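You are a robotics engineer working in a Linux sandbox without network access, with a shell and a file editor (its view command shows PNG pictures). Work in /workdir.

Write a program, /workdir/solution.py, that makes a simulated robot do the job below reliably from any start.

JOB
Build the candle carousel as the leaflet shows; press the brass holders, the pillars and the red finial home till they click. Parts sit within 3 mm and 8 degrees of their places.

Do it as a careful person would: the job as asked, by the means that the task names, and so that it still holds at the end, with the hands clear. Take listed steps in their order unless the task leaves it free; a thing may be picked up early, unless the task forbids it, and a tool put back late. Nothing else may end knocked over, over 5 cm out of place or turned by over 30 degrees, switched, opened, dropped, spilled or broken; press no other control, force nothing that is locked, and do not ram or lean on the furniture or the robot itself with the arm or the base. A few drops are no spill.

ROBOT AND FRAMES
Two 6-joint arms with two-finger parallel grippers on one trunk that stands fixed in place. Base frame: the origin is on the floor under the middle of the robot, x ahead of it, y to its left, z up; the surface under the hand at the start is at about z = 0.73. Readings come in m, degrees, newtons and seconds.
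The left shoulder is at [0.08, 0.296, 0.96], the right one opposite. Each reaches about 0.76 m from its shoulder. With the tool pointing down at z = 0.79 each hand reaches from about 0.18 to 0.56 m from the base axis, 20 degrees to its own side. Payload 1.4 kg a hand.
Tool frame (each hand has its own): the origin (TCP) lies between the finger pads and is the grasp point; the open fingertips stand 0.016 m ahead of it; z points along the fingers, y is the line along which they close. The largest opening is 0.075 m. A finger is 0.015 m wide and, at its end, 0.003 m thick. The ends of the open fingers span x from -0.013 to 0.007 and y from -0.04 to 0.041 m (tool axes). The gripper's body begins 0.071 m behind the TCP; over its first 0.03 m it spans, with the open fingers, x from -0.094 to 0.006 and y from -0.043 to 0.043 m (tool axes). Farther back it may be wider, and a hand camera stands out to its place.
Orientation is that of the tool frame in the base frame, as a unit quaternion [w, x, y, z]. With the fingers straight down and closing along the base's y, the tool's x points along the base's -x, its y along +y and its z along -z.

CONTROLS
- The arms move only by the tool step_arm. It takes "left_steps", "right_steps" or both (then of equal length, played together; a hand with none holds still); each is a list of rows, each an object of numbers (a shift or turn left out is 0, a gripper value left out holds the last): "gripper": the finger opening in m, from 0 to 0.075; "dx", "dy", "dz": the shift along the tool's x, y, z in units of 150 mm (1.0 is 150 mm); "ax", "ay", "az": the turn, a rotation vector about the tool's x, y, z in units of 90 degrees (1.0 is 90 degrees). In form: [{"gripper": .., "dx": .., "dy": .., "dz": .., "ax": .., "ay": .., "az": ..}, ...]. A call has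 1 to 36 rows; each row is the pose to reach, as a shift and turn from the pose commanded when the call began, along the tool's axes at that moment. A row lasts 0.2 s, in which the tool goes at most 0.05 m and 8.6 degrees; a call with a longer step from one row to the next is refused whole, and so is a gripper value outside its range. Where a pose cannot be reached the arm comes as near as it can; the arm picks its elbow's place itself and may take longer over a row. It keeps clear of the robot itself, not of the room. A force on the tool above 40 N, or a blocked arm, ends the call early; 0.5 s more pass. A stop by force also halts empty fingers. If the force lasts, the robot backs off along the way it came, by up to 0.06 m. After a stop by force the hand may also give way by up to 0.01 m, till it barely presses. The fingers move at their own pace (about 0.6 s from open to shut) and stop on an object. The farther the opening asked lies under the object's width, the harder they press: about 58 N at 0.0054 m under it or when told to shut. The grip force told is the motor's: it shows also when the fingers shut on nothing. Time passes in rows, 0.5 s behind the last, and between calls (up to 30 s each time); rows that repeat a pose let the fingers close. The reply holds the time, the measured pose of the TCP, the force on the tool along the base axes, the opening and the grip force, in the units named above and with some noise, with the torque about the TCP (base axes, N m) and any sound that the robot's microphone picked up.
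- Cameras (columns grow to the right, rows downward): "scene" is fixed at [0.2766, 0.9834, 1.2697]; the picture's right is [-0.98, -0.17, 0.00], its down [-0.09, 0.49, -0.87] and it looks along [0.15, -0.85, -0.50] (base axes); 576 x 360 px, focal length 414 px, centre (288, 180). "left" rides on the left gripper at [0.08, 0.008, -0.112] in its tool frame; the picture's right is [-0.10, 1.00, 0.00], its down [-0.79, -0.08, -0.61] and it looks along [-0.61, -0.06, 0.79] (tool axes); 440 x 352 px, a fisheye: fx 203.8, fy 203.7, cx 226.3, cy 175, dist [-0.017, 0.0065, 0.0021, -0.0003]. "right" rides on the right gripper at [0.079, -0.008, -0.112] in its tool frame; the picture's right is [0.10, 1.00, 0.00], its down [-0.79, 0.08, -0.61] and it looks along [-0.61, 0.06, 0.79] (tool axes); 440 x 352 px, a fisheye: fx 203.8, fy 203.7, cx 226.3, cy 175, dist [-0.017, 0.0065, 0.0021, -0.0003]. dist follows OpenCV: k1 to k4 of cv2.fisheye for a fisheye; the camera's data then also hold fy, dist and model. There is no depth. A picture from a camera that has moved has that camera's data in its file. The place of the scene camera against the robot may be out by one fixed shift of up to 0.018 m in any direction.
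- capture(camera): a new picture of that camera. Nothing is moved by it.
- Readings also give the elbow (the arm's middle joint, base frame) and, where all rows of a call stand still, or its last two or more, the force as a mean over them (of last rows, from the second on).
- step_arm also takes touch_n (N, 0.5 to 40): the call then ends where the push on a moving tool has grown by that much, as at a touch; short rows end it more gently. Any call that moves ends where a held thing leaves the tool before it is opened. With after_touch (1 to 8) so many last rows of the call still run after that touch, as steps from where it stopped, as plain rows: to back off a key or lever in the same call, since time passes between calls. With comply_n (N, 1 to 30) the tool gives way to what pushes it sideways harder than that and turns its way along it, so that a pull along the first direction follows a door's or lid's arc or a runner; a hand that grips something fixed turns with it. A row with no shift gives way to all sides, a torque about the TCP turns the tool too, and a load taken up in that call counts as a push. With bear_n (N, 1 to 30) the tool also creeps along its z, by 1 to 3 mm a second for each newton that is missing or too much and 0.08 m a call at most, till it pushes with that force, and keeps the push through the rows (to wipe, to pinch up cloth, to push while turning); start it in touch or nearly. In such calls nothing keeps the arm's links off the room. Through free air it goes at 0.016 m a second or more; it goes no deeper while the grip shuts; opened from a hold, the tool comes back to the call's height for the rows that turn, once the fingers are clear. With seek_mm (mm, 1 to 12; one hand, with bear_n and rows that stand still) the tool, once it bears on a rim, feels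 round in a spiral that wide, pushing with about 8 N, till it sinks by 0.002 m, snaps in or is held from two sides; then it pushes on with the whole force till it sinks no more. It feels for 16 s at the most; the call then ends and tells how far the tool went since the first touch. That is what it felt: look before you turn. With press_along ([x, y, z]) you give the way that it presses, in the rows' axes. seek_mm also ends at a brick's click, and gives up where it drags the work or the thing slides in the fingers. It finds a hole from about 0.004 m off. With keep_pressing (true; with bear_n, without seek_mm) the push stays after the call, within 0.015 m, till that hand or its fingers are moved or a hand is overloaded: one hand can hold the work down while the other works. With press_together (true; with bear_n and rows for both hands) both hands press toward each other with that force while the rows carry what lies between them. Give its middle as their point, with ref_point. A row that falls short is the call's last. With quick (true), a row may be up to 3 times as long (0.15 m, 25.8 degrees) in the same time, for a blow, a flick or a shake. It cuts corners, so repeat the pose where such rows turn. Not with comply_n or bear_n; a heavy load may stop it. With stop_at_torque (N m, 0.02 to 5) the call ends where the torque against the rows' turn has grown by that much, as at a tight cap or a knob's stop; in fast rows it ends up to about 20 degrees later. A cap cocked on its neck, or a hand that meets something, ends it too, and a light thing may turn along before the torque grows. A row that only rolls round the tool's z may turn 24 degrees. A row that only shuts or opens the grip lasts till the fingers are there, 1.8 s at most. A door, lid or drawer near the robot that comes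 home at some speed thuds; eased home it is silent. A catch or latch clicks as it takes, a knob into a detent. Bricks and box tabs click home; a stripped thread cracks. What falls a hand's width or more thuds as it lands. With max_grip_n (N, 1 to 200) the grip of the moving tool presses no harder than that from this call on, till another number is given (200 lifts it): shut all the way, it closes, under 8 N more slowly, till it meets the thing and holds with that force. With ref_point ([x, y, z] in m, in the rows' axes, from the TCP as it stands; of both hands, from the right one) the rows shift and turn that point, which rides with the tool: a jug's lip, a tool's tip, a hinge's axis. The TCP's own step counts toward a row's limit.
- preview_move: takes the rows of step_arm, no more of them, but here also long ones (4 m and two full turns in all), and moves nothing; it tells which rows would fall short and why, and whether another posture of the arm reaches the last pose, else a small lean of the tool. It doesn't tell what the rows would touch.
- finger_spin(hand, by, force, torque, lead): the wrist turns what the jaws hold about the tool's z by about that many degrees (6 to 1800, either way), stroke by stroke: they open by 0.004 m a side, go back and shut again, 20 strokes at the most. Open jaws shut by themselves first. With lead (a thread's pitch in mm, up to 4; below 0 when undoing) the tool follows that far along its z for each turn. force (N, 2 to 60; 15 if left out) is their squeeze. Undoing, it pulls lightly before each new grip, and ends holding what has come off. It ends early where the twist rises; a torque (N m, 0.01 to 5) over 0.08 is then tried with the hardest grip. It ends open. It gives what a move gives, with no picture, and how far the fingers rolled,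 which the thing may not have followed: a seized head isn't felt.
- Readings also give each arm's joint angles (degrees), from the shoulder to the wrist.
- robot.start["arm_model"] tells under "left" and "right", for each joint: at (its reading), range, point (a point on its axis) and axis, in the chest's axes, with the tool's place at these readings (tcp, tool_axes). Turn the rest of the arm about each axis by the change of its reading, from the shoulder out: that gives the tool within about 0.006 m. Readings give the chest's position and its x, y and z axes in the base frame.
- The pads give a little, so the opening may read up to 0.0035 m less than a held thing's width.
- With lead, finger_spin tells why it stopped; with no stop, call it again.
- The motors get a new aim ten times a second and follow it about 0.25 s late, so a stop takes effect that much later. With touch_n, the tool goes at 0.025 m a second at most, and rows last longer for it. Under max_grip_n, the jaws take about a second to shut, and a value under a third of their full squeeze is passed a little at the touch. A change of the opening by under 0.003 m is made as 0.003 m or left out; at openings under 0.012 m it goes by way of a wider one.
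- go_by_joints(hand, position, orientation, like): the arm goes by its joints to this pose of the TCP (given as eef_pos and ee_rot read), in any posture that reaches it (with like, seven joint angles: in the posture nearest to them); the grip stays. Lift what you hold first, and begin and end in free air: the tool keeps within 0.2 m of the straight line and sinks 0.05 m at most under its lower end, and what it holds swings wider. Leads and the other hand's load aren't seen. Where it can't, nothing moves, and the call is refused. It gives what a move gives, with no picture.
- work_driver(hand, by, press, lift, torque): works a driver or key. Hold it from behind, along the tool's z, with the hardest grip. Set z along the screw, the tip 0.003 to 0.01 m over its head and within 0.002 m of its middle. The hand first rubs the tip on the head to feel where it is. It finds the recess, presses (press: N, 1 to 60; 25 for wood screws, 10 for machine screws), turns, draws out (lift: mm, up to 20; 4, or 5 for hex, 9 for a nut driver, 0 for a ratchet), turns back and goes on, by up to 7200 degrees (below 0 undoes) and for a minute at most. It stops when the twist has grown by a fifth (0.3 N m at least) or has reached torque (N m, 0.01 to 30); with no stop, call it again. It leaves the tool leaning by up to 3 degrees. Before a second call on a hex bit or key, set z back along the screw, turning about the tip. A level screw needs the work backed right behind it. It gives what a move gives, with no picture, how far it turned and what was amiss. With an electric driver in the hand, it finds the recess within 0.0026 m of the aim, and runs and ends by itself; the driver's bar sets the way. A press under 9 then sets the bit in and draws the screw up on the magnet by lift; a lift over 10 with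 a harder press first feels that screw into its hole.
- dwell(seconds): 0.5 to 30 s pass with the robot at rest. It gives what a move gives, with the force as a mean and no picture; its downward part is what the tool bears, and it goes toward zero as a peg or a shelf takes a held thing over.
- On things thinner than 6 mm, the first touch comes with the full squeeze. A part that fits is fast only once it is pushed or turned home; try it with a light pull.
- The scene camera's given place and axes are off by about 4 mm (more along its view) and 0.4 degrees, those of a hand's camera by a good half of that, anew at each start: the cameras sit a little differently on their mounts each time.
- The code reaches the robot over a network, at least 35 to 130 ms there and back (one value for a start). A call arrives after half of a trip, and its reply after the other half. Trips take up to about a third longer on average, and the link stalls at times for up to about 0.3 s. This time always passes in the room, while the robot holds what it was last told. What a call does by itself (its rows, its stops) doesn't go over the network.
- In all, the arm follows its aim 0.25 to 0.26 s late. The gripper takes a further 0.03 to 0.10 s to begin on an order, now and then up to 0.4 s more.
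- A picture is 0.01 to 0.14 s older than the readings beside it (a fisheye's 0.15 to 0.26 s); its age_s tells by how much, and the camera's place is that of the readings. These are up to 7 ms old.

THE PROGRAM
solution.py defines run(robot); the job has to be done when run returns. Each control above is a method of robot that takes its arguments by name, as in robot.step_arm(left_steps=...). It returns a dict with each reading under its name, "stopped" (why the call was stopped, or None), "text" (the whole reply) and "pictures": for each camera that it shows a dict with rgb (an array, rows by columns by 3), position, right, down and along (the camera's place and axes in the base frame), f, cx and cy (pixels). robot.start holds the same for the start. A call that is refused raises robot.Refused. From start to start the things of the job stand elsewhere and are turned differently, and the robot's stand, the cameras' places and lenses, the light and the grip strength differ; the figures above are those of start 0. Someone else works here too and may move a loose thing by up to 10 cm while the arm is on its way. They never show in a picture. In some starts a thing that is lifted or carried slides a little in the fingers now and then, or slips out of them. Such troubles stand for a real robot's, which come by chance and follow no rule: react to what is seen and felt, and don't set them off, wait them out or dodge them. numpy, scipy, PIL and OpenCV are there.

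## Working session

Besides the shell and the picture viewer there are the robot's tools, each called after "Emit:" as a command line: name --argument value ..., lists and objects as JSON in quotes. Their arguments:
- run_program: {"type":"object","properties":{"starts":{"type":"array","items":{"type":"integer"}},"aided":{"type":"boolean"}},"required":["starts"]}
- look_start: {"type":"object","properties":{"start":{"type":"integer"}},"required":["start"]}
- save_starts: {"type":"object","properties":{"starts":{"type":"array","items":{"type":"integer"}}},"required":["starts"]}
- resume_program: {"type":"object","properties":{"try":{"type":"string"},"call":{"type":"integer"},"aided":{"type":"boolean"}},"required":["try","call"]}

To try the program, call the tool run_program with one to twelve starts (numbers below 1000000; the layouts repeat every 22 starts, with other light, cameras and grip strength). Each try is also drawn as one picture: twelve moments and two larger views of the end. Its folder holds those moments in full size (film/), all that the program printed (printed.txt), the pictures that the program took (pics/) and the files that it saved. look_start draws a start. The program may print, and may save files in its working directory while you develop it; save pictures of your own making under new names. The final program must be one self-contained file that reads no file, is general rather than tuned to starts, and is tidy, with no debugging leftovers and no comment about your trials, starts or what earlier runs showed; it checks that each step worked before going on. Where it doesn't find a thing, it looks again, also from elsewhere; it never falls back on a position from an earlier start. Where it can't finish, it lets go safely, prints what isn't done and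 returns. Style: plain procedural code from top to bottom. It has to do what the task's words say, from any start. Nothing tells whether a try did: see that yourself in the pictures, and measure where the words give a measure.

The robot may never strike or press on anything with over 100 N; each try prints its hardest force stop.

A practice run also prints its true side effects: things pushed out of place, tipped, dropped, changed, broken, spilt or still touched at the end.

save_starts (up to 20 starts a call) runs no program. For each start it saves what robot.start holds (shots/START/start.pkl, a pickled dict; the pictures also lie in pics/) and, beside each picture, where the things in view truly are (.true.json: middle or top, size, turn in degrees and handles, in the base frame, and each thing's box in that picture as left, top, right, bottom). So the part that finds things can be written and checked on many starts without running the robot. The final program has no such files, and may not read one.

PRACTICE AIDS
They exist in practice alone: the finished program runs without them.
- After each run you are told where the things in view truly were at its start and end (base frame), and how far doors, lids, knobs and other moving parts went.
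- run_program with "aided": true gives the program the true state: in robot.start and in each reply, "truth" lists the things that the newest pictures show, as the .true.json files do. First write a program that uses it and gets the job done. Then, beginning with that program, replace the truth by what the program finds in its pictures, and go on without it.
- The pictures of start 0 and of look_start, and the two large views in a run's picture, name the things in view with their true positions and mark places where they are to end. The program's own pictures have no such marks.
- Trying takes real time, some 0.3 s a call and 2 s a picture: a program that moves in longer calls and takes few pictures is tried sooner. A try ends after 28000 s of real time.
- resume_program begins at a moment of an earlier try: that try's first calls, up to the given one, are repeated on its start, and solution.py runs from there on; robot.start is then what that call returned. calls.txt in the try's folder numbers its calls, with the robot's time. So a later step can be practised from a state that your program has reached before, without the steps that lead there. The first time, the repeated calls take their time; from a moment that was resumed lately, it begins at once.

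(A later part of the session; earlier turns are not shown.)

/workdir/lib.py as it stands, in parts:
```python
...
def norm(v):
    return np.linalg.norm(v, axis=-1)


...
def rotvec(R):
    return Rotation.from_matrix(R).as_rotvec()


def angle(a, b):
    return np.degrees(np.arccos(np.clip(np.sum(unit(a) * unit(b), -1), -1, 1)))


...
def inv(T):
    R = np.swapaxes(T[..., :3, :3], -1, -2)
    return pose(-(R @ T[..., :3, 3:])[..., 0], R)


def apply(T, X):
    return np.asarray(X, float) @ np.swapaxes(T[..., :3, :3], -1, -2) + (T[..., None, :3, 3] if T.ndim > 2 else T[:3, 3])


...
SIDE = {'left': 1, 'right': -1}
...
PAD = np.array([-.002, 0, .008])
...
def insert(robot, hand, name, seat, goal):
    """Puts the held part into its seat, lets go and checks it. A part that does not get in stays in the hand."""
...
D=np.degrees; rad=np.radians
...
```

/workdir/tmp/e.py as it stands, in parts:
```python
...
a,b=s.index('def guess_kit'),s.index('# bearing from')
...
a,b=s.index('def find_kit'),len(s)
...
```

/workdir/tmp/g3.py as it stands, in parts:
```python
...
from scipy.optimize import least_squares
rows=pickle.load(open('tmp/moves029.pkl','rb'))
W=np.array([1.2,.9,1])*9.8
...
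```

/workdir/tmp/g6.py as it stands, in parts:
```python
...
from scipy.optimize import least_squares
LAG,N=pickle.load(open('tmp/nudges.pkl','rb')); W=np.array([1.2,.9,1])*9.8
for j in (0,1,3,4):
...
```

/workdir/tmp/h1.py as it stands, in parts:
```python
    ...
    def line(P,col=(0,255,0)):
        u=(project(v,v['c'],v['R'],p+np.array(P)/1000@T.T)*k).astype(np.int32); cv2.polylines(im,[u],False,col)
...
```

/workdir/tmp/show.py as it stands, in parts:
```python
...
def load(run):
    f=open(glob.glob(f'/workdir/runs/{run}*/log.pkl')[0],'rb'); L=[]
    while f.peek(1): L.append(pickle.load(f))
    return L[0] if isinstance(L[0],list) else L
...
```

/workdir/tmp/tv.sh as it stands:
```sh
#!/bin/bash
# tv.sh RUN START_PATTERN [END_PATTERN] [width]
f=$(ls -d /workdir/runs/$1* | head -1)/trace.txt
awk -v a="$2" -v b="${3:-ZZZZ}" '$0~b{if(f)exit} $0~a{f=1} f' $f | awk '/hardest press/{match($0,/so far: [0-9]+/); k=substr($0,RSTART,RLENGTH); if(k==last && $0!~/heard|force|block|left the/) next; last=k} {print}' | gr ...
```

```bash
cd /workdir && python tmp/g6.py 2>&1 | cut -c1-260; tmp/tv.sh 029_start64 "PILLAR" "TURNTABLE" 150 | head -70
```

```text
j1 [('48 r take ', 3, 9), ('44 l turn_spindle ', 1, 1), ('53 r take ', 1, 1), ('54 l take ', 1, 3), ('56 r take ', 1, 2), ('64 r take ', 1, 3)]
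     plain [0.53 0.19 0.12] sd 0.123 mad 0.126
     all [ 0.53  0.18  0.11 -0.01 -0.   -0.59  0.    0.  ] sd 0.122 mad 0.126
j2 [('64 r aim pillar', 21, 24), ('59 r aim turntable', 5, 8), ('54 r take ', 3, 14), ('59 l aim holder', 3, 10), ('65 r take ', 3, 5), ('44 l take ', 2, 19), ('48 l take ', 2, 7), ('48 r take ', 2, 9), ('53 l aim holder', 2, 6)]
     plain [0.6  0.14 0.06] sd 0.286 mad 0.193
     all [ 0.52  0.06  0.11  0.01 -0.19  0.3   0.    0.  ] sd 0.262 mad 0.175
j4 [('64 r aim pillar', 66, 79), ('49 l aim holder', 6, 20), ('56 r aim turntable', 4, 6), ('65 r aim turntable', 4, 6), ('44 r aim turntable', 3, 5), ('48 r take ', 3, 14), ('49 r aim turntable', 3, 5), ('52 r aim turntable', 3, 5), ('65 r take ', 3, 8)]
     plain [ 0.45 -0.08  0.2 ] sd 0.238 mad 0.166
     all [ 0.45 -0.07  0.19 -0.    0.03  0.09  0.3  -0.04] sd 0.235 mad 0.161
j5 [('64 r aim pillar', 60, 93), ('59 r aim turntable', 13, 16), ('49 l aim holder', 8, 26), ('52 l lay_down holder', 2, 3), ('52 r aim holder', 2, 6), ('56 l lay_down holder', 1, 1), ('59 l aim holder', 1, 41), ('61 r aim fir', 1, 21)]
     plain [0.5  0.05 0.24] sd 0.099 mad 0.084
     all [ 0.51  0.03  0.23 -0.01 -0.   -0.01 -0.21  0.42] sd 0.096 mad 0.079
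 491/76 PILLAR pillar 1 [ 0 -66 9] cost 0.6
 491/76 plan pillar 1 [ 25. -230. 3.] t0 h0 cost 0.6 right lean 28/0 at [-0. 0. 62.]
 505/77 examine pillar 1 1 lead 0.92 t0:0.77+0.30
 512/78 at pillar 1 share 0.79 cover 0.32 [-0.1 -0. -0.2 -0.1 0.4 -0. ] miss [-1.6 1.79 -2.39]
 520/79 held pillar 1 opening 16.6 share 0.76 moved [-0.8 -0.2 0.5 -0. 0.2 -0.1] lean 29/-1 at [-0. 0. 61.]
 520/79 carry pillar 1 cost 0.6 to seat
 533/81 measure 0.75 off [ 1.6 -3.9 29.5] tilt [-0.4 1. ] F [-4. -2. 0.] TT 
 537/83 measure 0.67 off [-1.2 -1.7 14.4] tilt [0.1 0. ] F [1. 1. 1.] TT 
 546/83 aimed [0.4 0.6] from 4.9
 550/83 pushed 4 N reads [-0.1 0.1 9.1] F [-3. -1. 6.]
 552/85 measure 0.69 off [ 1.9 -0.3 11.5] tilt [-0.3 -0.3] F [-1. 0. 0.] TT 
 555/87 measure 0.68 off [ 1. -0.6 14.5] tilt [-0.1 -0.1] F [-2. -2. -2.] TT 
 562/87 aimed [ 0.1 -0.2] from 3.3
 567/87 pushed 4 N reads [-1.8 -1. -0.7] F [-4. -2. 4.]
 568/89 measure 0.77 off [-0.5 -0.4 1.9] tilt [ 0.4 -0.2] F [-1. -1. 0.] TT 
 579/89 !! right None ['heard: snap'] F [-3.5 -2.1 10.8]
 579/89 pushed 9 N reads [-2.2 -0.3 -3.8] F [-4. -2. 11.]
 585/91 SEATED? pillar 1 click True share 0.82 off [0.2 0.3 0. ] tilt [0.5 0.5]
 585/91 PILLAR pillar 0 [ 0 66 9] cost 1.0
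 585/91 plan pillar 0 [ 25. -165. 3.] t0 h0 cost 1.0 right lean 42/0 at [ 0. 0. 62.]
 592/92 examine pillar 0 1 lead 0.89 t0:0.77+0.26
 598/93 at pillar 0 share 0.80 cover 0.29 [-0.1 -0.3 -0.1 -0.8 0.5 0. ] miss [-3.88 -3.64 -1.39]
 608/94 held pillar 0 opening 16.6 share 0.53 moved [-0.9 0.4 3.7 -0.2 -3.4 0.3] lean 39/-0 at [-1. -0. 59.]
 608/94 carry pillar 0 cost 1.1 to seat
 624/96 measure 0.47 off [-1.3 -3.5 32.4] tilt [0.8 1.1] F [-5. -4. 2.] TT 
 629/98 measure 0.44 off [ 1. 0.7 22.7] tilt [-0.2 -0.3] F [2. 1. 5.] TT 
 637/98 aimed [-1.5 -1.8] from 10.4
 642/98 pushed 4 N reads [-0.2 0.4 19.1] F [-4. -4. 10.]
 644/100 measure 0.47 off [ 1. 0.3 22.9] tilt [-0.3 0.3] F [-2. -3. 1.] TT 
 647/102 measure 0.46 off [ 1. 0.9 23.1] tilt [-0.2 -0.3] F [-2. -1. 6.] TT 
 656/102 aimed [-1.4 -1.7] from 11.1
 661/102 pushed 4 N reads [ 0.4 0.4 19.8] F [-3. -3. 12.]
 662/104 measure 0.46 off [ 0.7 0.2 23.2] tilt [0. 0.4] F [-1. -1. 1.] TT 
 666/106 measure 0.44 off [ 0.3 -0.3 23.1] tilt [-0.2 0.4] F [1. 0. 4.] TT 
 675/106 aimed [-0.4 -1.2] from 10.7
 680/106 pushed 4 N reads [ 2.7 1.6 19.1] F [-1. -0. 14.]
 681/108 measure 0.44 off [ 2. 1. 22.4] tilt [0.3 1.3] F [-3. -2. 2.] TT 
 686/110 measure 0.42 off [ 2.3 1.4 22. ] tilt [-1.3 -0.3] F [2. 2. 4.] TT 
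 695/110 aimed [3.9 3.4] from 10.3
 700/110 pushed 4 N reads [ 7.2 5.7 17.7] F [-4. -4. 10.]
 701/112 measure 0.42 off [ 2.1 0.9 23.5] tilt [-1.9 -0.5] F [-3. -3. -1.] TT 
 705/114 measure 0.46 off [ 1.8 1.3 21.9] tilt [-0.1 -0.5] F [-3. -3. 1.] TT 
 714/114 aimed [ 0.3 -0.8] from 10.0
 719/114 pushed 4 N reads [ 2.8 1.4 18.3] F [-5. -6. 9.]
 720/116 measure 0.46 off [ 2.1 1.3 22. ] tilt [0.2 0.3] F [-1. -1. 2.] TT 
 724/118 measure 0.44 off [ 2.2 1.2 22.1] tilt [-0.6 -0.3] F [1. 1. 4.] TT 
 733/118 aimed [1.4 0.3] from 10.7
 738/118 pushed 4 N reads [ 4. 2.4 17.5] F [-4. -4. 9.]
 739/120 measure 0.42 off [ 2.8 2.3 22.9] tilt [0.3 0.3] F [-2. -2. 1.] TT 
 743/122 measure 0.46 off [ 2.5 2.2 23.1] tilt [-0.5 -0.9] F [1. 1. 4.] TT 
 752/122 aimed [0. 0.7] from 10.4
 757/122 pushed 4 N reads [ 2.5 1.9 18.4] F [-2. -1. 11.]
 758/124 measure 0.42 off [ 2.3 1.6 23.1] tilt [-1.6 0.8] F [-1. -1. 2.] TT 
 762/126 measure 0.41 off [ 2.4 1.8 23.3] tilt [-0.2 -0.7] F [-1. -1. 6.] TT 
 771/126 aimed [ 0.4 -0.1] from 11.6
 776/126 pushed 4 N reads [ 2.9 1.6 19.3] F [-6. -6. 11.]
 777/128 measure 0.45 off [ 3.5 3.2 22.8] tilt [-0.4 -0.9] F [-2. -2. 3.] TT 
 780/130 measure 0.41 off [ 3.5 2.6 22.2] tilt [-0.8 -0.1] F [0. 0. 6.] TT 
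 789/130 aimed [1.2 0.2] from 11.2
 794/130 pushed 4 N reads [ 4.1 1.6 18.6] F [-6. -4. 10.]
 795/132 measure 0.42 off [ 2.9 2.4 22.1] tilt [-0.2 0.5] F [3. 2. 4.] TT 
 799/134 measure 0.43 off [ 2.7 2.5 22. ] tilt [-1.2 -0.9] F [1. 2. 3.] TT 
 808/134 aimed [1.5 2.2] from 9.6
 813/134 pushed 4 N reads [ 3. 3.6 17.7] F [-3. -3. 10.]
 814/136 measure 0.43 off [ 3.9 3.9 22.4] tilt [-1.1 -0.8] F [-1. -0. 2.] TT 
 823/136 carry pillar 0 cost 1.3 to seat
 830/138 measure 0.40 off [ 3.4 3.3 22.4] tilt [-2.4 -1.5] F [ 5. 6. -3.] TT 
 835/140 measure 0.43 off [ 2.7 3.1 23.1] tilt [-0.1 0.1] F [-3. -4. 1.] TT 
 844/140 aimed [0.4 0.3] from 10.9
 849/140 pushed 4 N reads [ 2.1 2.5 18.9] F [-4. -5. 9.]
```

```bash
cd /workdir && tmp/tv.sh 029_start64 "849/140" "TURNTABLE" 150 | grep -v "aimed\|pushed 4" | tail -32; cat tmp/show.py; python tmp/show.py 029_start64 3 70 3 92:"pillar 0" 93:"pillar 0" 98:"pillar 0" 99:"pillar 0" 98n:"pillar 0" 99n:"pillar 0"
```

```text
 850/142 measure 0.46 off [ 2.7 2.4 23.2] tilt [0.2 1.2] F [-1. -1. 2.] TT 
 855/144 measure 0.44 off [ 1.5 2. 23.2] tilt [0.3 0.1] F [2. 2. 4.] TT 
 870/146 measure 0.39 off [ 1.2 2.5 23.3] tilt [2.8 2.2] F [3. 3. 0.] TT 
 876/148 measure 0.39 off [ 0.9 1.5 23.2] tilt [0.4 0.3] F [1. 1. 4.] TT 
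 891/150 measure 0.36 off [ 0.5 1.6 23. ] tilt [-0.7 -0.9] F [-1. -2. 1.] TT 
 895/152 measure 0.36 off [ 0.7 2. 22.7] tilt [-0.5 -1. ] F [-4. -4. 2.] TT 
 909/154 measure 0.36 off [ 0.5 1.6 23. ] tilt [-0.3 -0.6] F [-2. -2. 2.] TT 
 913/156 examine pillar 0 2 lead 0.23 t1:0.48+0.17 t0:0.44+0.17 t32:0.35+-0.01 t11:0.24+0.09
 913/156 measure 0.46 off [0.7 0.2 9.7] tilt [-0.8 0.8] F [-2. -3. 3.] TT 
 924/158 measure 0.46 off [0.5 0.1 8.8] tilt [-1. 1.2] F [2. 1. 1.] TT 
 934/158 pushed 9 N reads [-3.1 -1.3 0.7] F [-3. -2. 13.]
 937/158 !! right None ['heard: snap'] F [-3.6 -2.3 19.6]
 937/158 pushed 15 N reads [-5.9 -2.6 -5.7] F [-4. -2. 20.]
 944/160 SEATED? pillar 0 click True share 0.57 off [-0.2 0. 0.4] tilt [0.2 0.3]
"""show.py run out half zoom idx[:name] ...   crops of logged views with the model's edges; half=0 -> whole picture"""
import sys,pickle,glob; sys.path.insert(0,'/workdir')
from lib import *
def load(run):
    f=open(glob.glob(f'/workdir/runs/{run}*/log.pkl')[0],'rb'); L=[]
    while f.peek(1): L.append(pickle.load(f))
    return L[0] if isinstance(L[0],list) else L
def restore(l):
    WORLD.clear(); WORLD.update(pickle.loads(pickle.dumps(l['world']))); ARM.update(pickle.loads(pickle.dumps(l['arm'])))
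    v=dict(l['view']); v['image']=v['image'].astype(np.float32); g=np.log(cv2.GaussianBlur(v['image'],(0,0),.6)+10)
    v['colours']=np.dstack([g[...,0]-g[...,1],g[...,1]-g[...,2],g.mean(2)]); return v
def paint(v,half,k,name=None,dots=True,text=''):
    im=cv2.resize(v['image'].astype(np.uint8)[...,::-1],None,fx=k,fy=k,interpolation=cv2.INTER_CUBIC)
    if dots:
        scene=bodies(VISIBLE); e=edges(v,scene,[i for i,b in enumerate(scene) if b['role']!='backdrop'],2)
        for p in project(v,e['X']): cv2.circle(im,tuple(np.round((p+.5)*k-.5).astype(int)),int(k>3),(255,255,0),-1)
    if half:
        if isinstance(name,str) and name not in WORLD: name=None
        u=project(v,apply(where(name),SHAPES[WORLD[name]['kind']][0]['middle'])) if isinstance(name,str) else project(v,np.array(name)) if name is not None else np.array([226,150])
        im=cv2.getRectSubPix(im,(int(2*half*k),)*2,tuple((u+.5)*k))
    else: im=im[:int(235*k)]
    im=im[::-1,::-1].copy(); cv2.putText(im,text,(3,12),0,.45,(0,255,255),1); return im
def sheet(ims,cols,out='/workdir/tmp/a.png'):
    ims=list(ims)
    while len(ims)%cols and len(ims)>cols: ims.append(ims[0]*0)
    cv2.imwrite(out,np.vstack([np.hstack(ims[i:i+cols]) for i in range(0,len(ims),cols)]))
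if __name__=='__main__':
    L=load(sys.argv[1])
    if len(sys.argv)==2: print([(i,l['tag']) for i,l in enumerate(L)]); sys.exit()
    cols,half,k=int(sys.argv[2]),float(sys.argv[3]),float(sys.argv[4]); ims=[]
    for a in sys.argv[5:]:
        i,_,name=a.partition(':'); dots=not i.endswith('n'); i=int(i.rstrip('n')); v=restore(L[i])
        ims.append(paint(v,half,k,name.replace('_',' ') or None,dots,f"{i} {L[i]['tag']}"))
    sheet(ims,cols)
```

View /workdir/tmp/a.png

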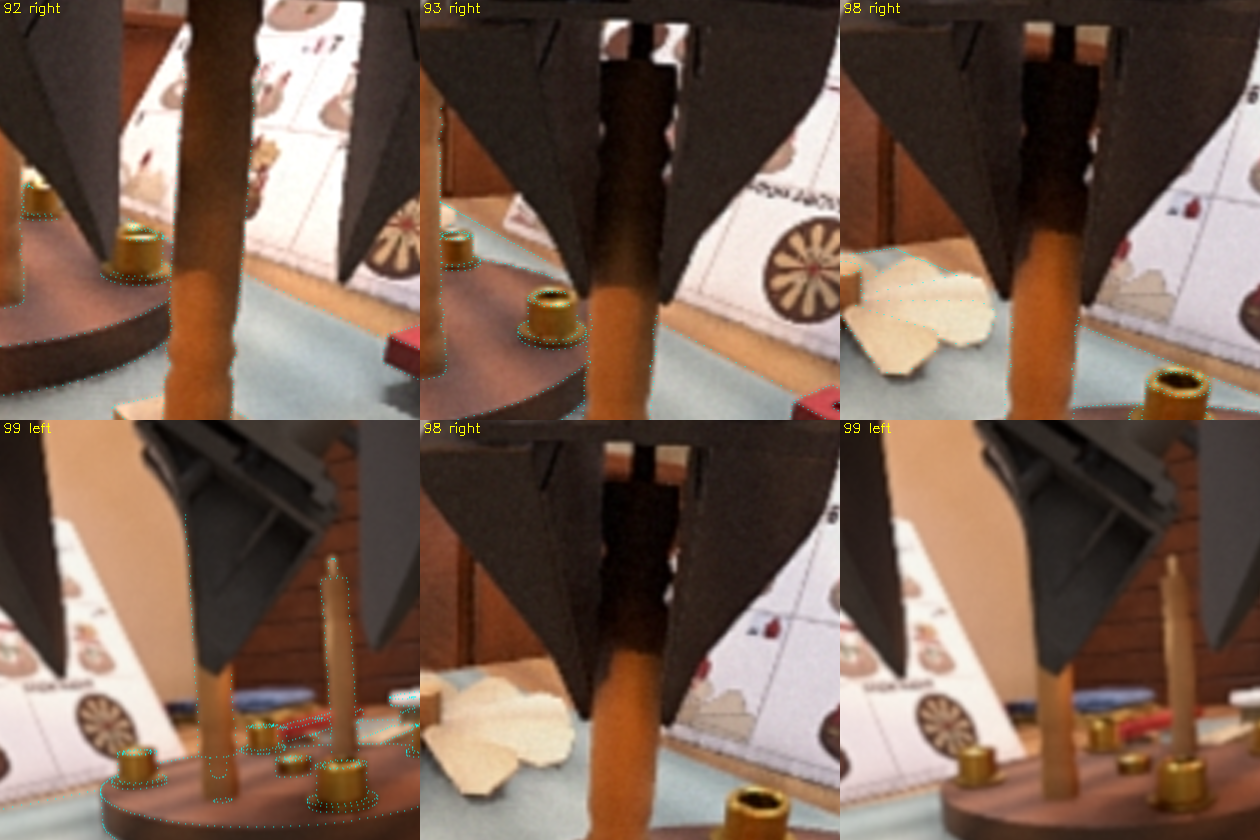

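```bash
cd /workdir && for s in 44 48 52 56 64; do echo "#### $s"; tmp/tv.sh 029_start$s "CROSSBAR" "FAN" 135 | grep -v "examine\|plan \|  at " | head -34; done
```

```text
#### 44
1594/217 CROSSBAR crossbar [ 0 0 135] cost 2.0
1605/217 !! right None ['hardest press of base, trunk or arm so far: 32 N'] F [-0.5 1.1 -1.5]
1621/219 at crossbar share 0.80 cover 0.67 [ 0.1 -0.5 -0.2 -0. 0. -0. ] miss [ 1.15 2.48 -5.77]
1630/220 held crossbar opening 24.9 share 0.65 moved [-1.2 0.8 -1.5 -0.1 -0.4 -0.7] lean 31/18 at [-1. 71. 8.]
1630/220 carry crossbar cost 1.6 to seat
1644/222 measure 0.52 off [ 2.1 0.6 80.2] tilt [-2. 0.3] F [ 3. -0. 0.] TT [-3. 1.]
1648/224 measure 0.59 off [-11.7 1.1 62. ] tilt [0.5 0.1] F [2. 1. 0.] TT [-2.9 0.9]
1652/224 aimed [-0.1 0. ] from 3.6
1657/224 pushed 2 N reads [-12. 4.9 45.9] F [-1. -0. 0.]
1658/226 measure 0.62 off [-11.5 5.6 47. ] tilt [ 2.2 -1.1] F [ 0. 0. -2.] TT [-3.3 1. ]
1664/228 measure 0.72 off [-10. 2.6 22.7] tilt [ 0.3 -0.1] F [ 1. -0. 1.] TT [-3.3 1. ]
1674/228 aimed [ 0.7 -0.1] from -1.4
1677/228 pushed 4 N reads [-8.9 2.4 12.1] F [-4. 0. 7.]
1679/230 measure 0.72 off [-8.4 1.9 15.1] tilt [1.1 0.2] F [-0. -0. -1.] TT [-3.3 1. ]
1683/232 measure 0.75 off [ 0.1 1.4 13. ] tilt [0.5 0.1] F [-3. 1. -1.] TT [-0.5 0.8]
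1686/232 aimed [ 0.2 -0.1] from 0.6
1691/232 pushed 4 N reads [-1.4 1.4 0.1] F [ 0. -1. 2.]
1692/234 measure 0.70 off [-1. 1. 1.1] tilt [1.6 0.3] F [ 0. -1. -1.] TT [-0.4 0.1]
1699/236 SEATED? crossbar click False share 0.78 off [-1.1 0.8 1.1] tilt [0.1 0.2]
#### 48
1728/217 CROSSBAR crossbar [ 0 0 135] cost 1.1
1750/219 at crossbar share 0.71 cover -0.07 [ 0.1 -0.2 0.1 -0.1 -0.2 -0.1] miss [ 1.24 3.04 -1.38]
1758/220 held crossbar opening 23.4 share 0.55 moved [-0.7 -0.3 -1.4 -0.2 -0.2 0.3] lean 33/-0 at [ -0. -68. 5.]
1758/220 carry crossbar cost 0.8 to seat
1773/222 measure 0.74 off [-9.8 4.6 58.5] tilt [0. 1.] F [4. 4. 1.] TT [-0.4 -0.2]
1777/224 measure 0.71 off [ 3. -4. 55.] tilt [0.6 0.5] F [2. 4. 0.] TT [ 0.1 -0.5]
1783/226 measure 0.70 off [ 8.3 2.4 17.2] tilt [ 3.8 -0.1] F [3. 4. 2.] TT [2.7 1.5]
1788/226 aimed [0.1 0.1] from -0.8
1792/226 pushed 4 N reads [ 5.1 3. 12.5] F [-3. -2. 4.]
1793/228 measure 0.71 off [ 5.2 3.3 17.2] tilt [ 4.2 -0.5] F [-0. -1. -2.] TT [2.7 1.8]
1799/228 pushed 8 N reads [4.1 1.6 9.2] F [-1. -2. 10.]
1800/230 measure 0.71 off [ 5.4 3.6 16.7] tilt [ 4.8 -1.8] F [ 1. 1. -1.] TT [2.8 1.9]
1805/232 measure 0.64 off [ 5.8 4.1 16.3] tilt [3.8 0.6] F [3. 4. 0.] TT [2.8 1.7]
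1809/232 aimed [ 0.1 -0.6] from 0.7
1814/232 pushed 4 N reads [ 5. 2.6 11.5] F [-3. -3. 4.]
1815/234 measure 0.65 off [ 6.5 4.6 16.3] tilt [4.8 0.4] F [ 0. 0. -0.] TT [3. 1.7]
1821/234 pushed 8 N reads [5.5 2.9 7.5] F [ 1. 0. 12.]
1822/236 measure 0.62 off [ 6.3 4.6 15.9] tilt [ 5.7 -1.8] F [1. 2. 1.] TT [3. 1.4]
1829/238 measure 0.63 off [ 5.5 0.4 17.5] tilt [-6.7 -1.1] F [2. 3. 1.] TT [2.7 0.4]
1833/238 aimed [-0.5 0.1] from 2.9
1838/238 pushed 4 N reads [-1. -0.8 -1.4] F [-2. -0. 4.]
1839/240 measure 0.64 off [ 0.2 -0.5 2.2] tilt [-6.2 -0.3] F [ 0. 1. -2.] TT [ 0.1 -0.1]
1844/240 pushed 3 N reads [-0.4 -0.9 -1. ] F [-1. -2. 5.]
1845/242 measure 0.61 off [ 0.2 -0.7 2.2] tilt [-6.7 -0.3] F [ 0. 0. -0.] TT [-0. -0.2]
1850/242 pushed 5 N reads [-0.8 -1.6 -2.4] F [-1. 0. 8.]
1851/244 measure 0.62 off [ 0.3 -0.8 2.2] tilt [-6.6 -0.2] F [-0. -0. -1.] TT [-0. -0.2]
1858/246 SEATED? crossbar click False share 0.67 off [-0.1 -0.3 0.8] tilt [-0.5 -0. ]
#### 52
1418/186 CROSSBAR crossbar [ 0 0 135] cost 2.6
1437/188 at crossbar share 0.63 cover 0.23 [ 0. 0.3 -0.1 -0. 0.4 -0.1] miss [ 1.41 -2.54 -2.26]
1446/189 held crossbar opening 24.8 share 0.59 moved [-1.4 -0.5 -0.9 1. -0.5 0.1] lean 16/-30 at [ -3. -71. 11.]
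1446/189 carry crossbar cost 2.2 to seat
1457/191 measure 0.66 off [-6.3 3.4 66.6] tilt [0.2 0.7] F [6. 3. 1.] TT [-0.2 0.2]
1461/193 measure 0.77 off [ 0.3 -2.7 62.5] tilt [1. 0.] F [2. 2. 1.] TT [0. 0.]
1466/193 aimed [-0.1 0.2] from 5.8
1471/193 pushed 2 N reads [-3.8 -3.6 41.4] F [-1. 0. 0.]
1472/195 measure 0.74 off [-3.4 -3.8 42.7] tilt [3.4 1.3] F [-1. -1. -1.] TT [-0.4 -0.3]
1479/197 measure 0.70 off [-1.4 -1.4 17.8] tilt [ 3.3 -0.4] F [1. 3. 1.] TT [-0.4 -0.4]
1488/197 aimed [ 0.1 -0. ] from 2.9
1493/197 pushed 4 N reads [-4. -3.3 8.8] F [-3. -1. 6.]
1494/199 measure 0.73 off [-4.2 -1.8 13.9] tilt [ 5.7 -0.5] F [1. 2. 0.] TT [-1.1 -0.9]
1500/201 measure 0.56 off [ 0.9 -0.9 13.3] tilt [-2.9 -0.3] F [ 0. 1. -0.] TT [ 0.1 -0.4]
1507/201 aimed [-0. -0.2] from 0.7
1512/201 pushed 4 N reads [-1.3 -0.7 -3.5] F [0. 0. 5.]
1513/203 measure 0.57 off [-0.4 -0. 1. ] tilt [-2.3 -0.3] F [ 1. 1. -1.] TT [-0.1 -0.1]
1520/205 SEATED? crossbar click False share 0.62 off [-0. -0. 0.5] tilt [-0. -0.2]
#### 56
1648/226 CROSSBAR crossbar [ 0 0 135] cost 2.3
1669/228 at crossbar share 0.58 cover -0.17 [ 0.1 0.6 -0.2 0.1 -0.4 0. ] miss [ 0.65 -1.44 -1.96]
1677/229 held crossbar opening 25.1 share 0.38 moved [17.5 0.3 14.9 0.9 16.6 -1. ] lean 57/-17 at [ -1. -74. 11.]
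1677/229 carry crossbar cost 2.6 to seat
1687/231 measure 0.40 off [-8.5 0.3 80.4] tilt [ 1.4 -15.4] F [5. 3. 0.] TT [-2.9 1. ]
1698/233 measure 0.60 off [-7.2 -1. 65. ] tilt [2.3 0.3] F [-4. -3. -1.] TT [-2.8 0.9]
1706/233 aimed [0.2 0.3] from 0.3
1711/233 pushed 2 N reads [-6.8 4.4 55.9] F [-1. -1. 3.]
1712/235 measure 0.59 off [-6.5 4.2 57.1] tilt [ 3.2 -0.9] F [3. 2. 1.] TT [-2.1 1.9]
1717/237 measure 0.61 off [-5.2 5.2 57. ] tilt [ 1.2 -0. ] F [4. 2. 1.] TT [-1.7 2.5]
1725/237 aimed [0.1 0.2] from 0.7
1730/237 pushed 2 N reads [-4.2 7.6 53.6] F [1. 0. 4.]
1731/239 measure 0.62 off [-3.3 7.5 56.9] tilt [ 1. -0.7] F [2. 1. 1.] TT [-1.4 3.1]
1735/241 measure 0.57 off [-4.9 7.7 56. ] tilt [1.2 0.6] F [-1. -3. -1.] TT [-1.5 2.9]
1744/241 aimed [-1.5 0.1] from 2.4
1749/241 pushed 2 N reads [-9.2 3.5 40.9] F [-1. 0. 2.]
1750/243 measure 0.61 off [-8.6 2.8 43. ] tilt [1.1 1.8] F [ 2. 1. -0.] TT [-1.8 1.5]
1756/245 measure 0.61 off [-4. 4. 17.4] tilt [-2. 0.1] F [3. 0. 1.] TT [-2.1 2.1]
1763/245 aimed [0.8 0.2] from -0.2
1767/245 pushed 4 N reads [-5. 3.6 10.7] F [-2. -1. 7.]
1768/247 measure 0.62 off [-5.8 3.9 17.4] tilt [-2.6 -2.1] F [-1. -1. -2.] TT [-2.6 2.5]
1774/247 pushed 8 N reads [-6.1 1.3 10.4] F [-3. -1. 11.]
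1775/249 measure 0.60 off [-6.2 3.6 17.2] tilt [-2.9 -2.1] F [ 2. 1. -0.] TT [-2.7 2.5]
1782/251 measure 0.65 off [-3.8 2.9 24.6] tilt [ 0.1 -0.2] F [-4. -2. -1.] TT [-2.5 2.3]
1791/251 aimed [0.1 0. ] from 0.7
1796/251 pushed 4 N reads [-5.7 4.1 12.2] F [-2. 0. 8.]
1797/253 measure 0.60 off [-5.9 5.6 15.1] tilt [ 0.5 -0.2] F [2. 2. 0.] TT [-2.5 2.5]
1801/255 measure 0.61 off [-0.1 0.6 15.1] tilt [-0. -0.2] F [ 2. 2. -0.] TT [-0.7 1. ]
1807/255 aimed [ 0.6 -0.1] from 0.2
1812/255 pushed 4 N reads [-0.6 -2.6 -3. ] F [-0. 0. 5.]
1813/257 measure 0.61 off [-0.8 -1.3 1. ] tilt [0.3 0.1] F [2. 2. 0.] TT [-0.4 0.1]
1820/259 SEATED? crossbar click False share 0.55 off [-0.7 -0.5 0.8] tilt [-0.5 -0.1]
#### 64
1769/280 CROSSBAR crossbar [ 0 0 135] cost 1.7
1790/282 at crossbar share 0.72 cover -0.12 [ 0.2 -0. 0. 0. -1.1 -0. ] miss [-0.79 -1.12 -3.87]
1800/283 held crossbar opening 24.7 share 0.69 moved [-4.3 0.6 -3.7 2.1 -2. -2. ] lean 23/-14 at [ -0. -72. 4.]
1800/283 carry crossbar cost 1.1 to seat
1811/285 measure 0.69 off [-4.6 -0. 70. ] tilt [2.6 0.6] F [-3. -2. -2.] TT [2.7 0.1]
1816/287 measure 0.45 off [ 8.1 1.5 54.3] tilt [-6.4 -0.8] F [-0. -0. -0.] TT [3. 0.4]
1824/289 measure 0.66 off [-1.9 1.3 17.1] tilt [-6. 0.3] F [-6. -3. -0.] TT [0.3 0.6]
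1833/289 aimed [2.4 1.1] from -2.4
1837/289 pushed 4 N reads [ 4.3 -0.8 1.3] F [2. 2. 7.]
1838/291 measure 0.68 off [ 0.5 -0.9 5.5] tilt [-7.7 -2.4] F [2. 0. 0.] TT [-0.1 0. ]
1844/291 pushed 3 N reads [ 1.2 -0.8 3.2] F [-2. -1. 5.]
1845/293 measure 0.68 off [ 0.6 -1. 5.3] tilt [-8.2 -2.4] F [-1. -1. -1.] TT [-0.3 -0.1]
1850/293 pushed 5 N reads [ 0.7 -2.1 1.2] F [ 0. -0. 11.]
1851/295 measure 0.66 off [ 0.5 -1. 5.3] tilt [-8.6 -2.5] F [4. 3. 3.] TT [-0.4 0. ]
1856/295 pushed 7 N reads [ 0.7 -1.8 1.3] F [-3. -3. 10.]
1857/297 measure 0.68 off [ 0.4 -0.9 5.2] tilt [-8.4 -2.5] F [-2. -3. -4.] TT [-0.6 -0. ]
1864/299 SEATED? crossbar click False share 0.66 off [ 0.2 -0.3 1.2] tilt [-0.3 -0.2]
```

```bash
cd /workdir && cat > tmp/g7.py <<'E'
import sys,pickle,glob; sys.path.insert(0,'/workdir')
from lib import *
rows=pickle.load(open('tmp/moves029.pkl','rb')); LAG,N=pickle.load(open('tmp/nudges.pkl','rb')); W=np.array([1.2,.9,1])*9.8
im=np.full((800,1500,3),255,np.uint8)
for j in range(6):
  ox,oy=(j%3)*500+30,(j//3)*400+200
  for m in rows:
    if m['tags'][0]!='drive' or not m['last'] or m['stopped'] or m['tags'][2] in('enter','turn_spindle') or len(m['Q'])<3: continue
    L,s=LAG[m['run'],m['hand']][j]; L=L+(j==1)*.15*abs(m['g'][:,1]@W)
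    c=D(m['Q'][:,j]-m['q0'][j])-s; w=np.sign(c[np.abs(c).argmax()]); c=c*w
    if c.min()<-L or c[-1]<c.max()-.05 or c.max()>7*L: continue
    y=D(m['q1'][j]-m['q0'][j])*w
    cv2.circle(im,(int(ox+c.max()/L*65),int(oy-(y-(c.max()-L))/L*150)),2,(0,0,255) if w>0 else (255,0,0),-1)
  cv2.line(im,(ox,oy),(ox+460,oy),(0,0,0)); cv2.line(im,(ox,oy-180),(ox,oy+180),(0,0,0))
  for k in range(1,8): cv2.line(im,(ox+65*k,oy-5),(ox+65*k,oy+5),(0,0,0))
  for k in (-1,-.5,.5,1): cv2.line(im,(ox-5,int(oy-150*k)),(ox+5,int(oy-150*k)),(0,0,0))
  cv2.putText(im,'j%d'%(j+1),(ox+100,oy-170),0,.6,(0,0,0))
cv2.imwrite('tmp/a.png',im)
E
python tmp/g7.py
```

```text
(no output)
```

View /workdir/tmp/a.png

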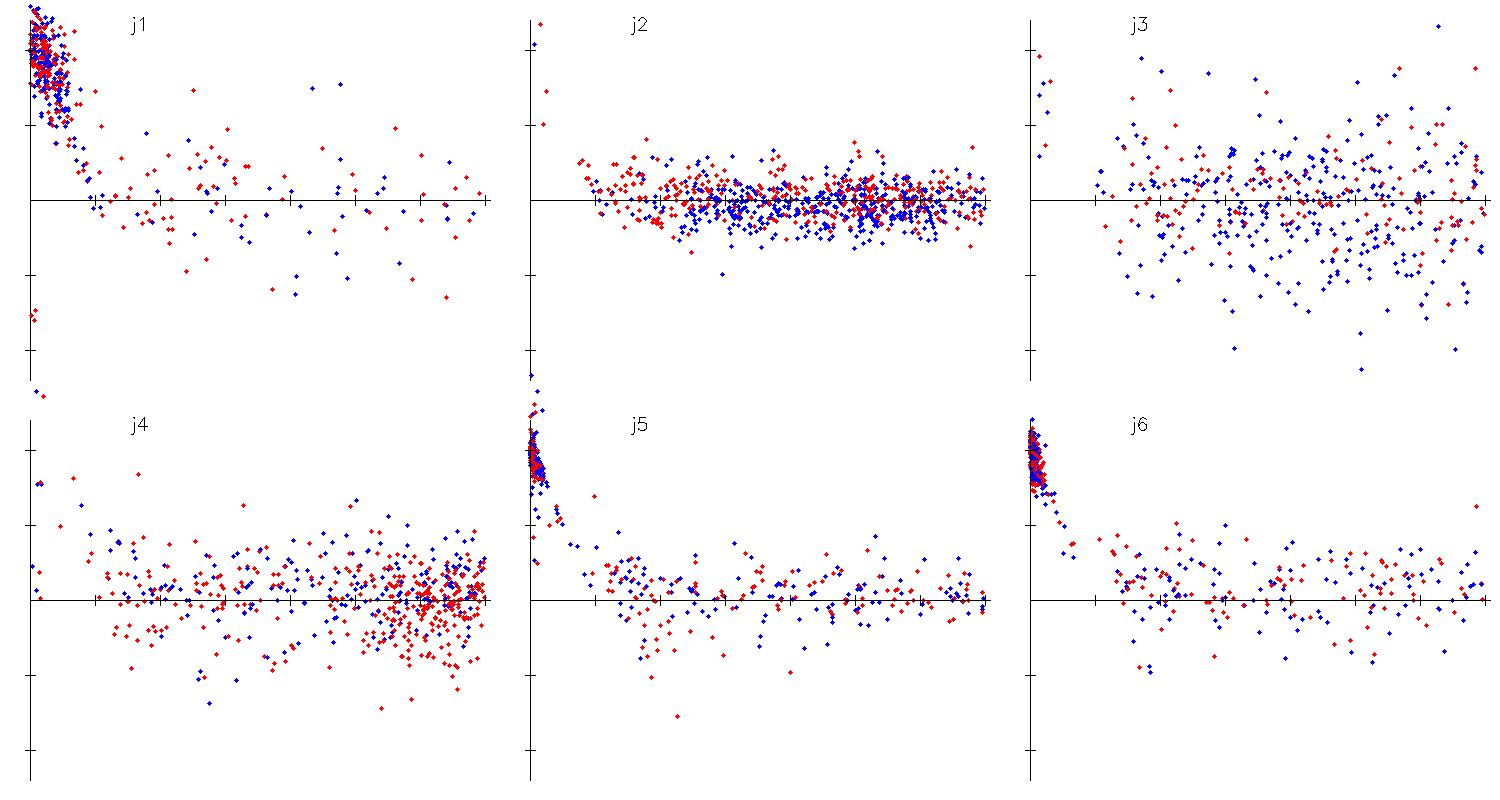

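```bash
cd /workdir && cat > tmp/g8.py <<'E'
import sys,pickle,glob; sys.path.insert(0,'/workdir')
from lib import *
rows=pickle.load(open('tmp/moves029.pkl','rb')); LAG,N=pickle.load(open('tmp/nudges.pkl','rb')); W=np.array([1.2,.9,1])*9.8
for j in range(6):
  R=[];Y=[]
  for m in rows:
    if m['tags'][0]!='drive' or not m['last'] or m['stopped'] or m['tags'][2] in('enter','turn_spindle') or len(m['Q'])<4: continue
    L,s=LAG[m['run'],m['hand']][j]; g=m['g'].T@W; L=L+(j==1)*.15*abs(g[1])
    d=np.diff(D(m['Q'][-4:]),axis=0); w=np.sign(d[-1,j])
    c=D(m['Q'][:,j]-m['q0'][j])
    if (np.sign(d[:,j])!=w).any() or abs(c[-1]-(c.min() if w>0 else c.max()))<2.5*L and abs(c[-1])<1.5*L: continue
    if abs(D(m['q1'][j]-m['q0'][j]))<.3: continue
    e=D(m['Q'][-1,j]-m['q1'][j])-s-w*L
    ww=np.sign(d[-1]); v=np.abs(d.sum(0))
    f=dict(c=1,w=w,g=g[j],wg=w*abs(g[j]),wg2=w*abs(g[1]),g2=g[1],wv=w*np.log(v[j]+.1),w2=ww[1]*(j!=1),w3=ww[2]*(j!=2),w4=ww[3]*(j!=3),q3=D(m['q1'][2])/50,wq3=w*D(m['q1'][2])/50,load=float(len(m['load'])),go=w*(m['tags'][1]=='go'))
    R.append(list(f.values())); Y.append(e)
  R=np.array(R);Y=np.array(Y); names=list(f); use=[0,1]
  def fitm(u):
    wt=np.ones(len(Y))
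    for _ in range(8):
        x=np.linalg.lstsq(R[:,u]*wt[:,None],Y*wt,rcond=None)[0]; r=Y-R[:,u]@x; wt=1/np.sqrt(1+(r/.3)**2)
    return 1.48*np.median(abs(r)),x,r
  print('j%d'%(j+1),len(Y),'mad %.3f'%fitm(use)[0],'p95 %.2f'%np.percentile(abs(fitm(use)[2]),95))
  for k in range(3):
    b=min((np.mean(np.minimum(abs(fitm(use+[i])[2]),.6)),i) for i in range(len(names)) if i not in use)[1]; use.append(b); s,x,r=fitm(use)
    print('    %.3f p95 %.2f'%(s,np.percentile(abs(r),95)),{names[i]:round(float(v),3) for i,v in zip(use,x)})
E
python tmp/g8.py
```

```text
j1 1723 mad 0.139 p95 0.56
    0.145 p95 0.42 {'c': 0.001, 'w': -0.339, 'go': 0.332}
    0.145 p95 0.42 {'c': 0.002, 'w': -0.336, 'go': 0.331, 'w4': 0.007}
    0.146 p95 0.42 {'c': -0.016, 'w': -0.337, 'go': 0.332, 'w4': 0.007, 'q3': 0.009}
j2 2225 mad 0.198 p95 0.42
    0.184 p95 0.39 {'c': 0.178, 'w': 0.03, 'g': 0.029}
    0.183 p95 0.39 {'c': 0.179, 'w': 0.04, 'g': 0.029, 'w4': 0.025}
    0.180 p95 0.39 {'c': 0.159, 'w': -0.008, 'g': 0.027, 'w4': 0.024, 'wg': 0.007}
j3 2002 mad 0.274 p95 1.22
    0.271 p95 1.18 {'c': 0.005, 'w': -0.439, 'wg': 0.107}
    0.269 p95 1.16 {'c': 0.085, 'w': -0.46, 'wg': 0.11, 'g2': 0.013}
    0.264 p95 1.11 {'c': 0.12, 'w': -0.561, 'wg': 0.131, 'g2': 0.019, 'w4': -0.049}
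j4 1985 mad 0.267 p95 1.50
    0.253 p95 1.45 {'c': 0.024, 'w': -0.097, 'wg': 0.267}
    0.252 p95 1.36 {'c': 0.024, 'w': -0.128, 'wg': 0.227, 'wv': 0.132}
    0.253 p95 1.37 {'c': 0.025, 'w': -0.119, 'wg': 0.229, 'wv': 0.136, 'w2': 0.022}
j5 1176 mad 0.226 p95 1.73
    0.222 p95 1.71 {'c': 0.002, 'w': -0.06, 'g': 0.455}
    0.222 p95 1.71 {'c': -0.0, 'w': -0.059, 'g': 0.449, 'load': 0.03}
    0.228 p95 1.59 {'c': 0.002, 'w': -0.067, 'g': 0.282, 'load': 0.049, 'wv': 0.169}
j6 1727 mad 0.225 p95 1.27
    0.216 p95 0.99 {'c': -0.001, 'w': -0.062, 'wv': 0.175}
    0.211 p95 0.99 {'c': -0.0, 'w': -0.061, 'wv': 0.175, 'w2': -0.015}
    0.211 p95 0.99 {'c': -0.0, 'w': -0.077, 'wv': 0.175, 'w2': -0.015, 'wq3': 0.009}
```

```bash
cd /workdir && python tmp/show.py 029_start64 2 0 1.7 92 93 94 95
```

```text
(no output)
```

View /workdir/tmp/a.png

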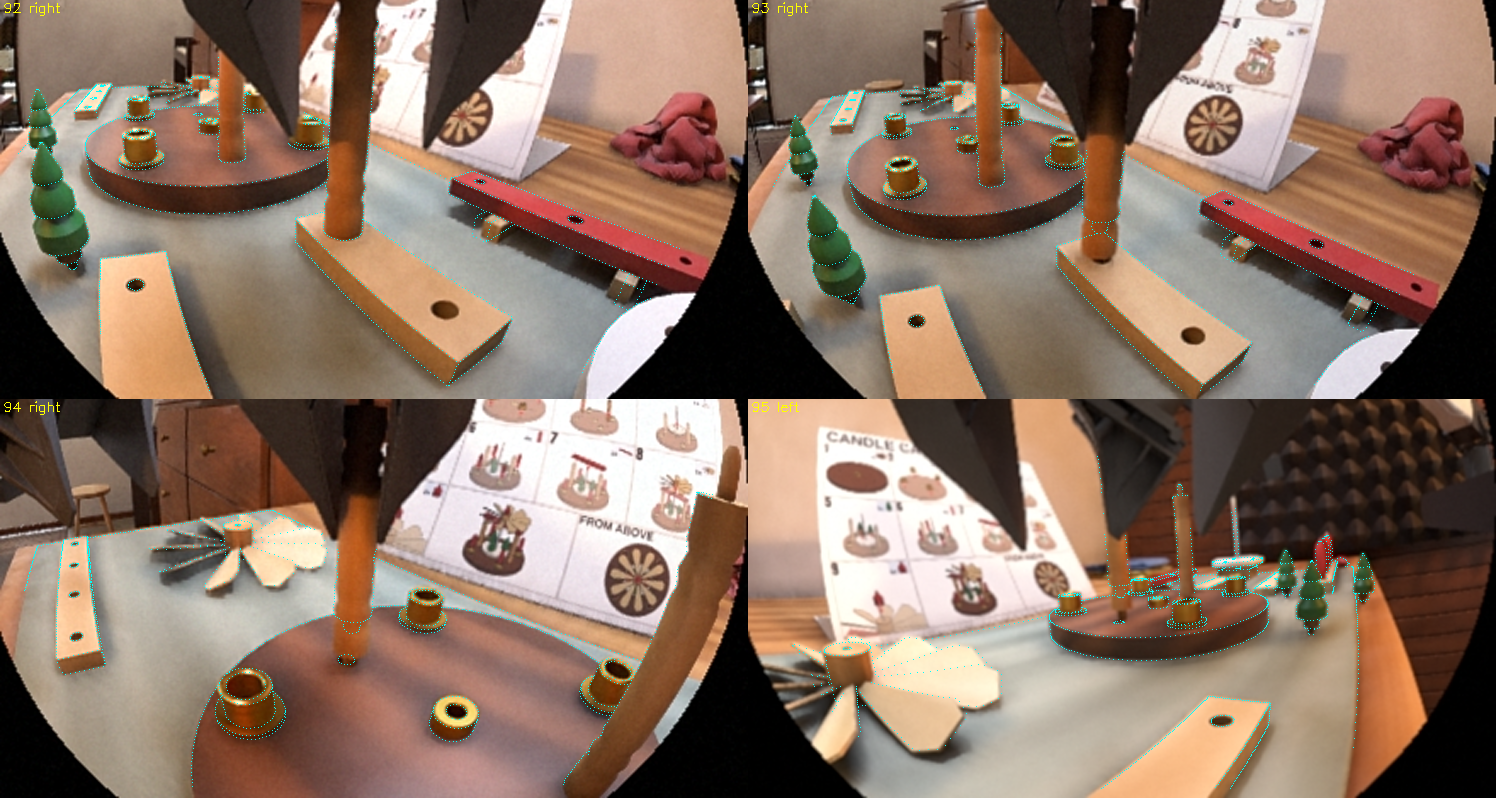

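```bash
cd /workdir && cat > tmp/sl.py <<'E'
import sys,glob; sys.path.insert(0,'/workdir/tmp')
from show import *
import gc
for run in sorted(glob.glob('/workdir/runs/%s*'%sys.argv[1])):
    r=run.split('/')[-1]; L=load(r); last={}; n=0
    for i,l in enumerate(L):
        for name,t in l['world'].items():
            if t['parent'] in SIDE:
                if name in last:
                    h=t['parent']; T=l['arm'][h]['T']; A,B=T@last[name],T@t['T']; pad=apply(T,PAD)
                    d=(apply(B@inv(A),pad)-pad)*1000; rv=D(rotvec(B[:3,:3]@A[:3,:3].T))@T[:3,:3]
                    if norm(d)>4 or angle(A[:3,2],B[:3,2])>9: print(r[-2:],i,name,'world',d.round(),'tool',(d@T[:3,:3]).round(),'rot',rv.round(),'open %.1f'%(1000*l['arm'][h]['opening']))
                else: n+=1
                last[name]=t['T']
            else: last.pop(name,None)
    print(r,'carries',n,'drops',sum('left the tool' in x for x in open(run+'/trace.txt')))
    del L; gc.collect()
E
python tmp/sl.py 029; grep -h "left the tool" runs/02[69]*/trace.txt | cut -c1-260 | head
```

```text
44 239 fan world [-0.  0. -7.] tool [ 2. -0.  6.] rot [-1. -1.  0.] open 26.6
029_start44 carries 20 drops 1
48 33 holder 3 world [-5.  2. -5.] tool [ 4. -1.  6.] rot [-139.   -0.   96.] open 20.2
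48 156 fir 1 world [-1. -1. -6.] tool [-1.  2.  5.] rot [144.  -5.  37.] open 24.2
029_start48 carries 24 drops 0
029_start49 carries 15 drops 0
029_start52 carries 22 drops 0
53 238 crossbar world [0. 1. 3.] tool [-3. -0. -1.] rot [  2. -15.  -1.] open 23.6
029_start53 carries 17 drops 0
029_start54 carries 21 drops 0
56 67 holder 0 world [-5.  3. -1.] tool [ 6.  0. -0.] rot [ -35.    0. -176.] open 19.8
56 229 crossbar world [-1.  1.  2.] tool [-2.  0. -0.] rot [  1. -17.   0.] open 25.1
029_start56 carries 22 drops 0
59 76 holder 2 world [-1.  1.  7.] tool [ 2.  0. -7.] rot [173.   1.  50.] open 28.5
59 91 holder 2 world [-0. -5.  0.] tool [-5.  1. -0.] rot [   5.    2. -179.] open 20.7
59 332 crossbar world [ 0.  0. -3.] tool [1. 1. 3.] rot [  1. -10.  -1.] open 23.0
59 394 finial world [-0. -0. -7.] tool [0. 0. 7.] rot [180.   3.  -4.] open 18.7
029_start59 carries 25 drops 1
60 123 holder 2 world [ 6. -3.  6.] tool [-10.  -1.   0.] rot [  -3.   -3. -160.] open 20.7
60 172 holder 2 world [ 2. -4.  4.] tool [-7. -0. -0.] rot [ -4.  -1. 180.] open 21.0
60 177 holder 2 world [2. 2. 3.] tool [-4. -1. -0.] rot [   6.   -0. -176.] open 20.7
029_start60 carries 27 drops 3
029_start61 carries 11 drops 0
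64 154 pillar 0 world [ -0.  -0. -13.] tool [11.  1.  7.] rot [ 1.  1. -1.] open 16.6
64 318 finial world [  1.   1. -18.] tool [-8.  2. 16.] rot [153.  -0.  74.] open 18.7
029_start64 carries 18 drops 0
029_start65 carries 10 drops 0
 273/41    !! left stopped in row 1 (left hand): the held thing left the tool; the commanded pose is now the measured one ['stopped in row 1 (left hand): the held thing left the tool; the commanded pose is now the measured one'] F [ 1.5 -0.1 -0.1]
1120/142    !! left stopped in row 8 (left hand): the held thing left the tool; the commanded pose is now the measured one ['hardest press of base, trunk or arm so far: 32 N', 'stopped in row 8 (left hand): the held thing left the tool; the commanded pose is n
 517/80    !! right stopped in row 11 (right hand): the held thing left the tool; the commanded pose is now the measured one ['stopped in row 11 (right hand): the held thing left the tool; the commanded pose is now the measured one'] F [ 0.2 -0.5 -1.8]
 411/41    !! left stopped in row 14 (left hand): the held thing left the tool; the commanded pose is now the measured one ['stopped in row 14 (left hand): the held thing left the tool; the commanded pose is now the measured one'] F [ 0.1 -0.5 -1.3]
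 503/52    !! left stopped in row 8 (left hand): the held thing left the tool; the commanded pose is now the measured one ['stopped in row 8 (left hand): the held thing left the tool; the commanded pose is now the measured one'] F [-0.6 -0.3 -2.7]
1330/132    !! left stopped in row 14 (left hand): the held thing left the tool; the commanded pose is now the measured one ['stopped in row 14 (left hand): the held thing left the tool; the commanded pose is now the measured one'] F [ 0.3 -0.7 -2.2]
```

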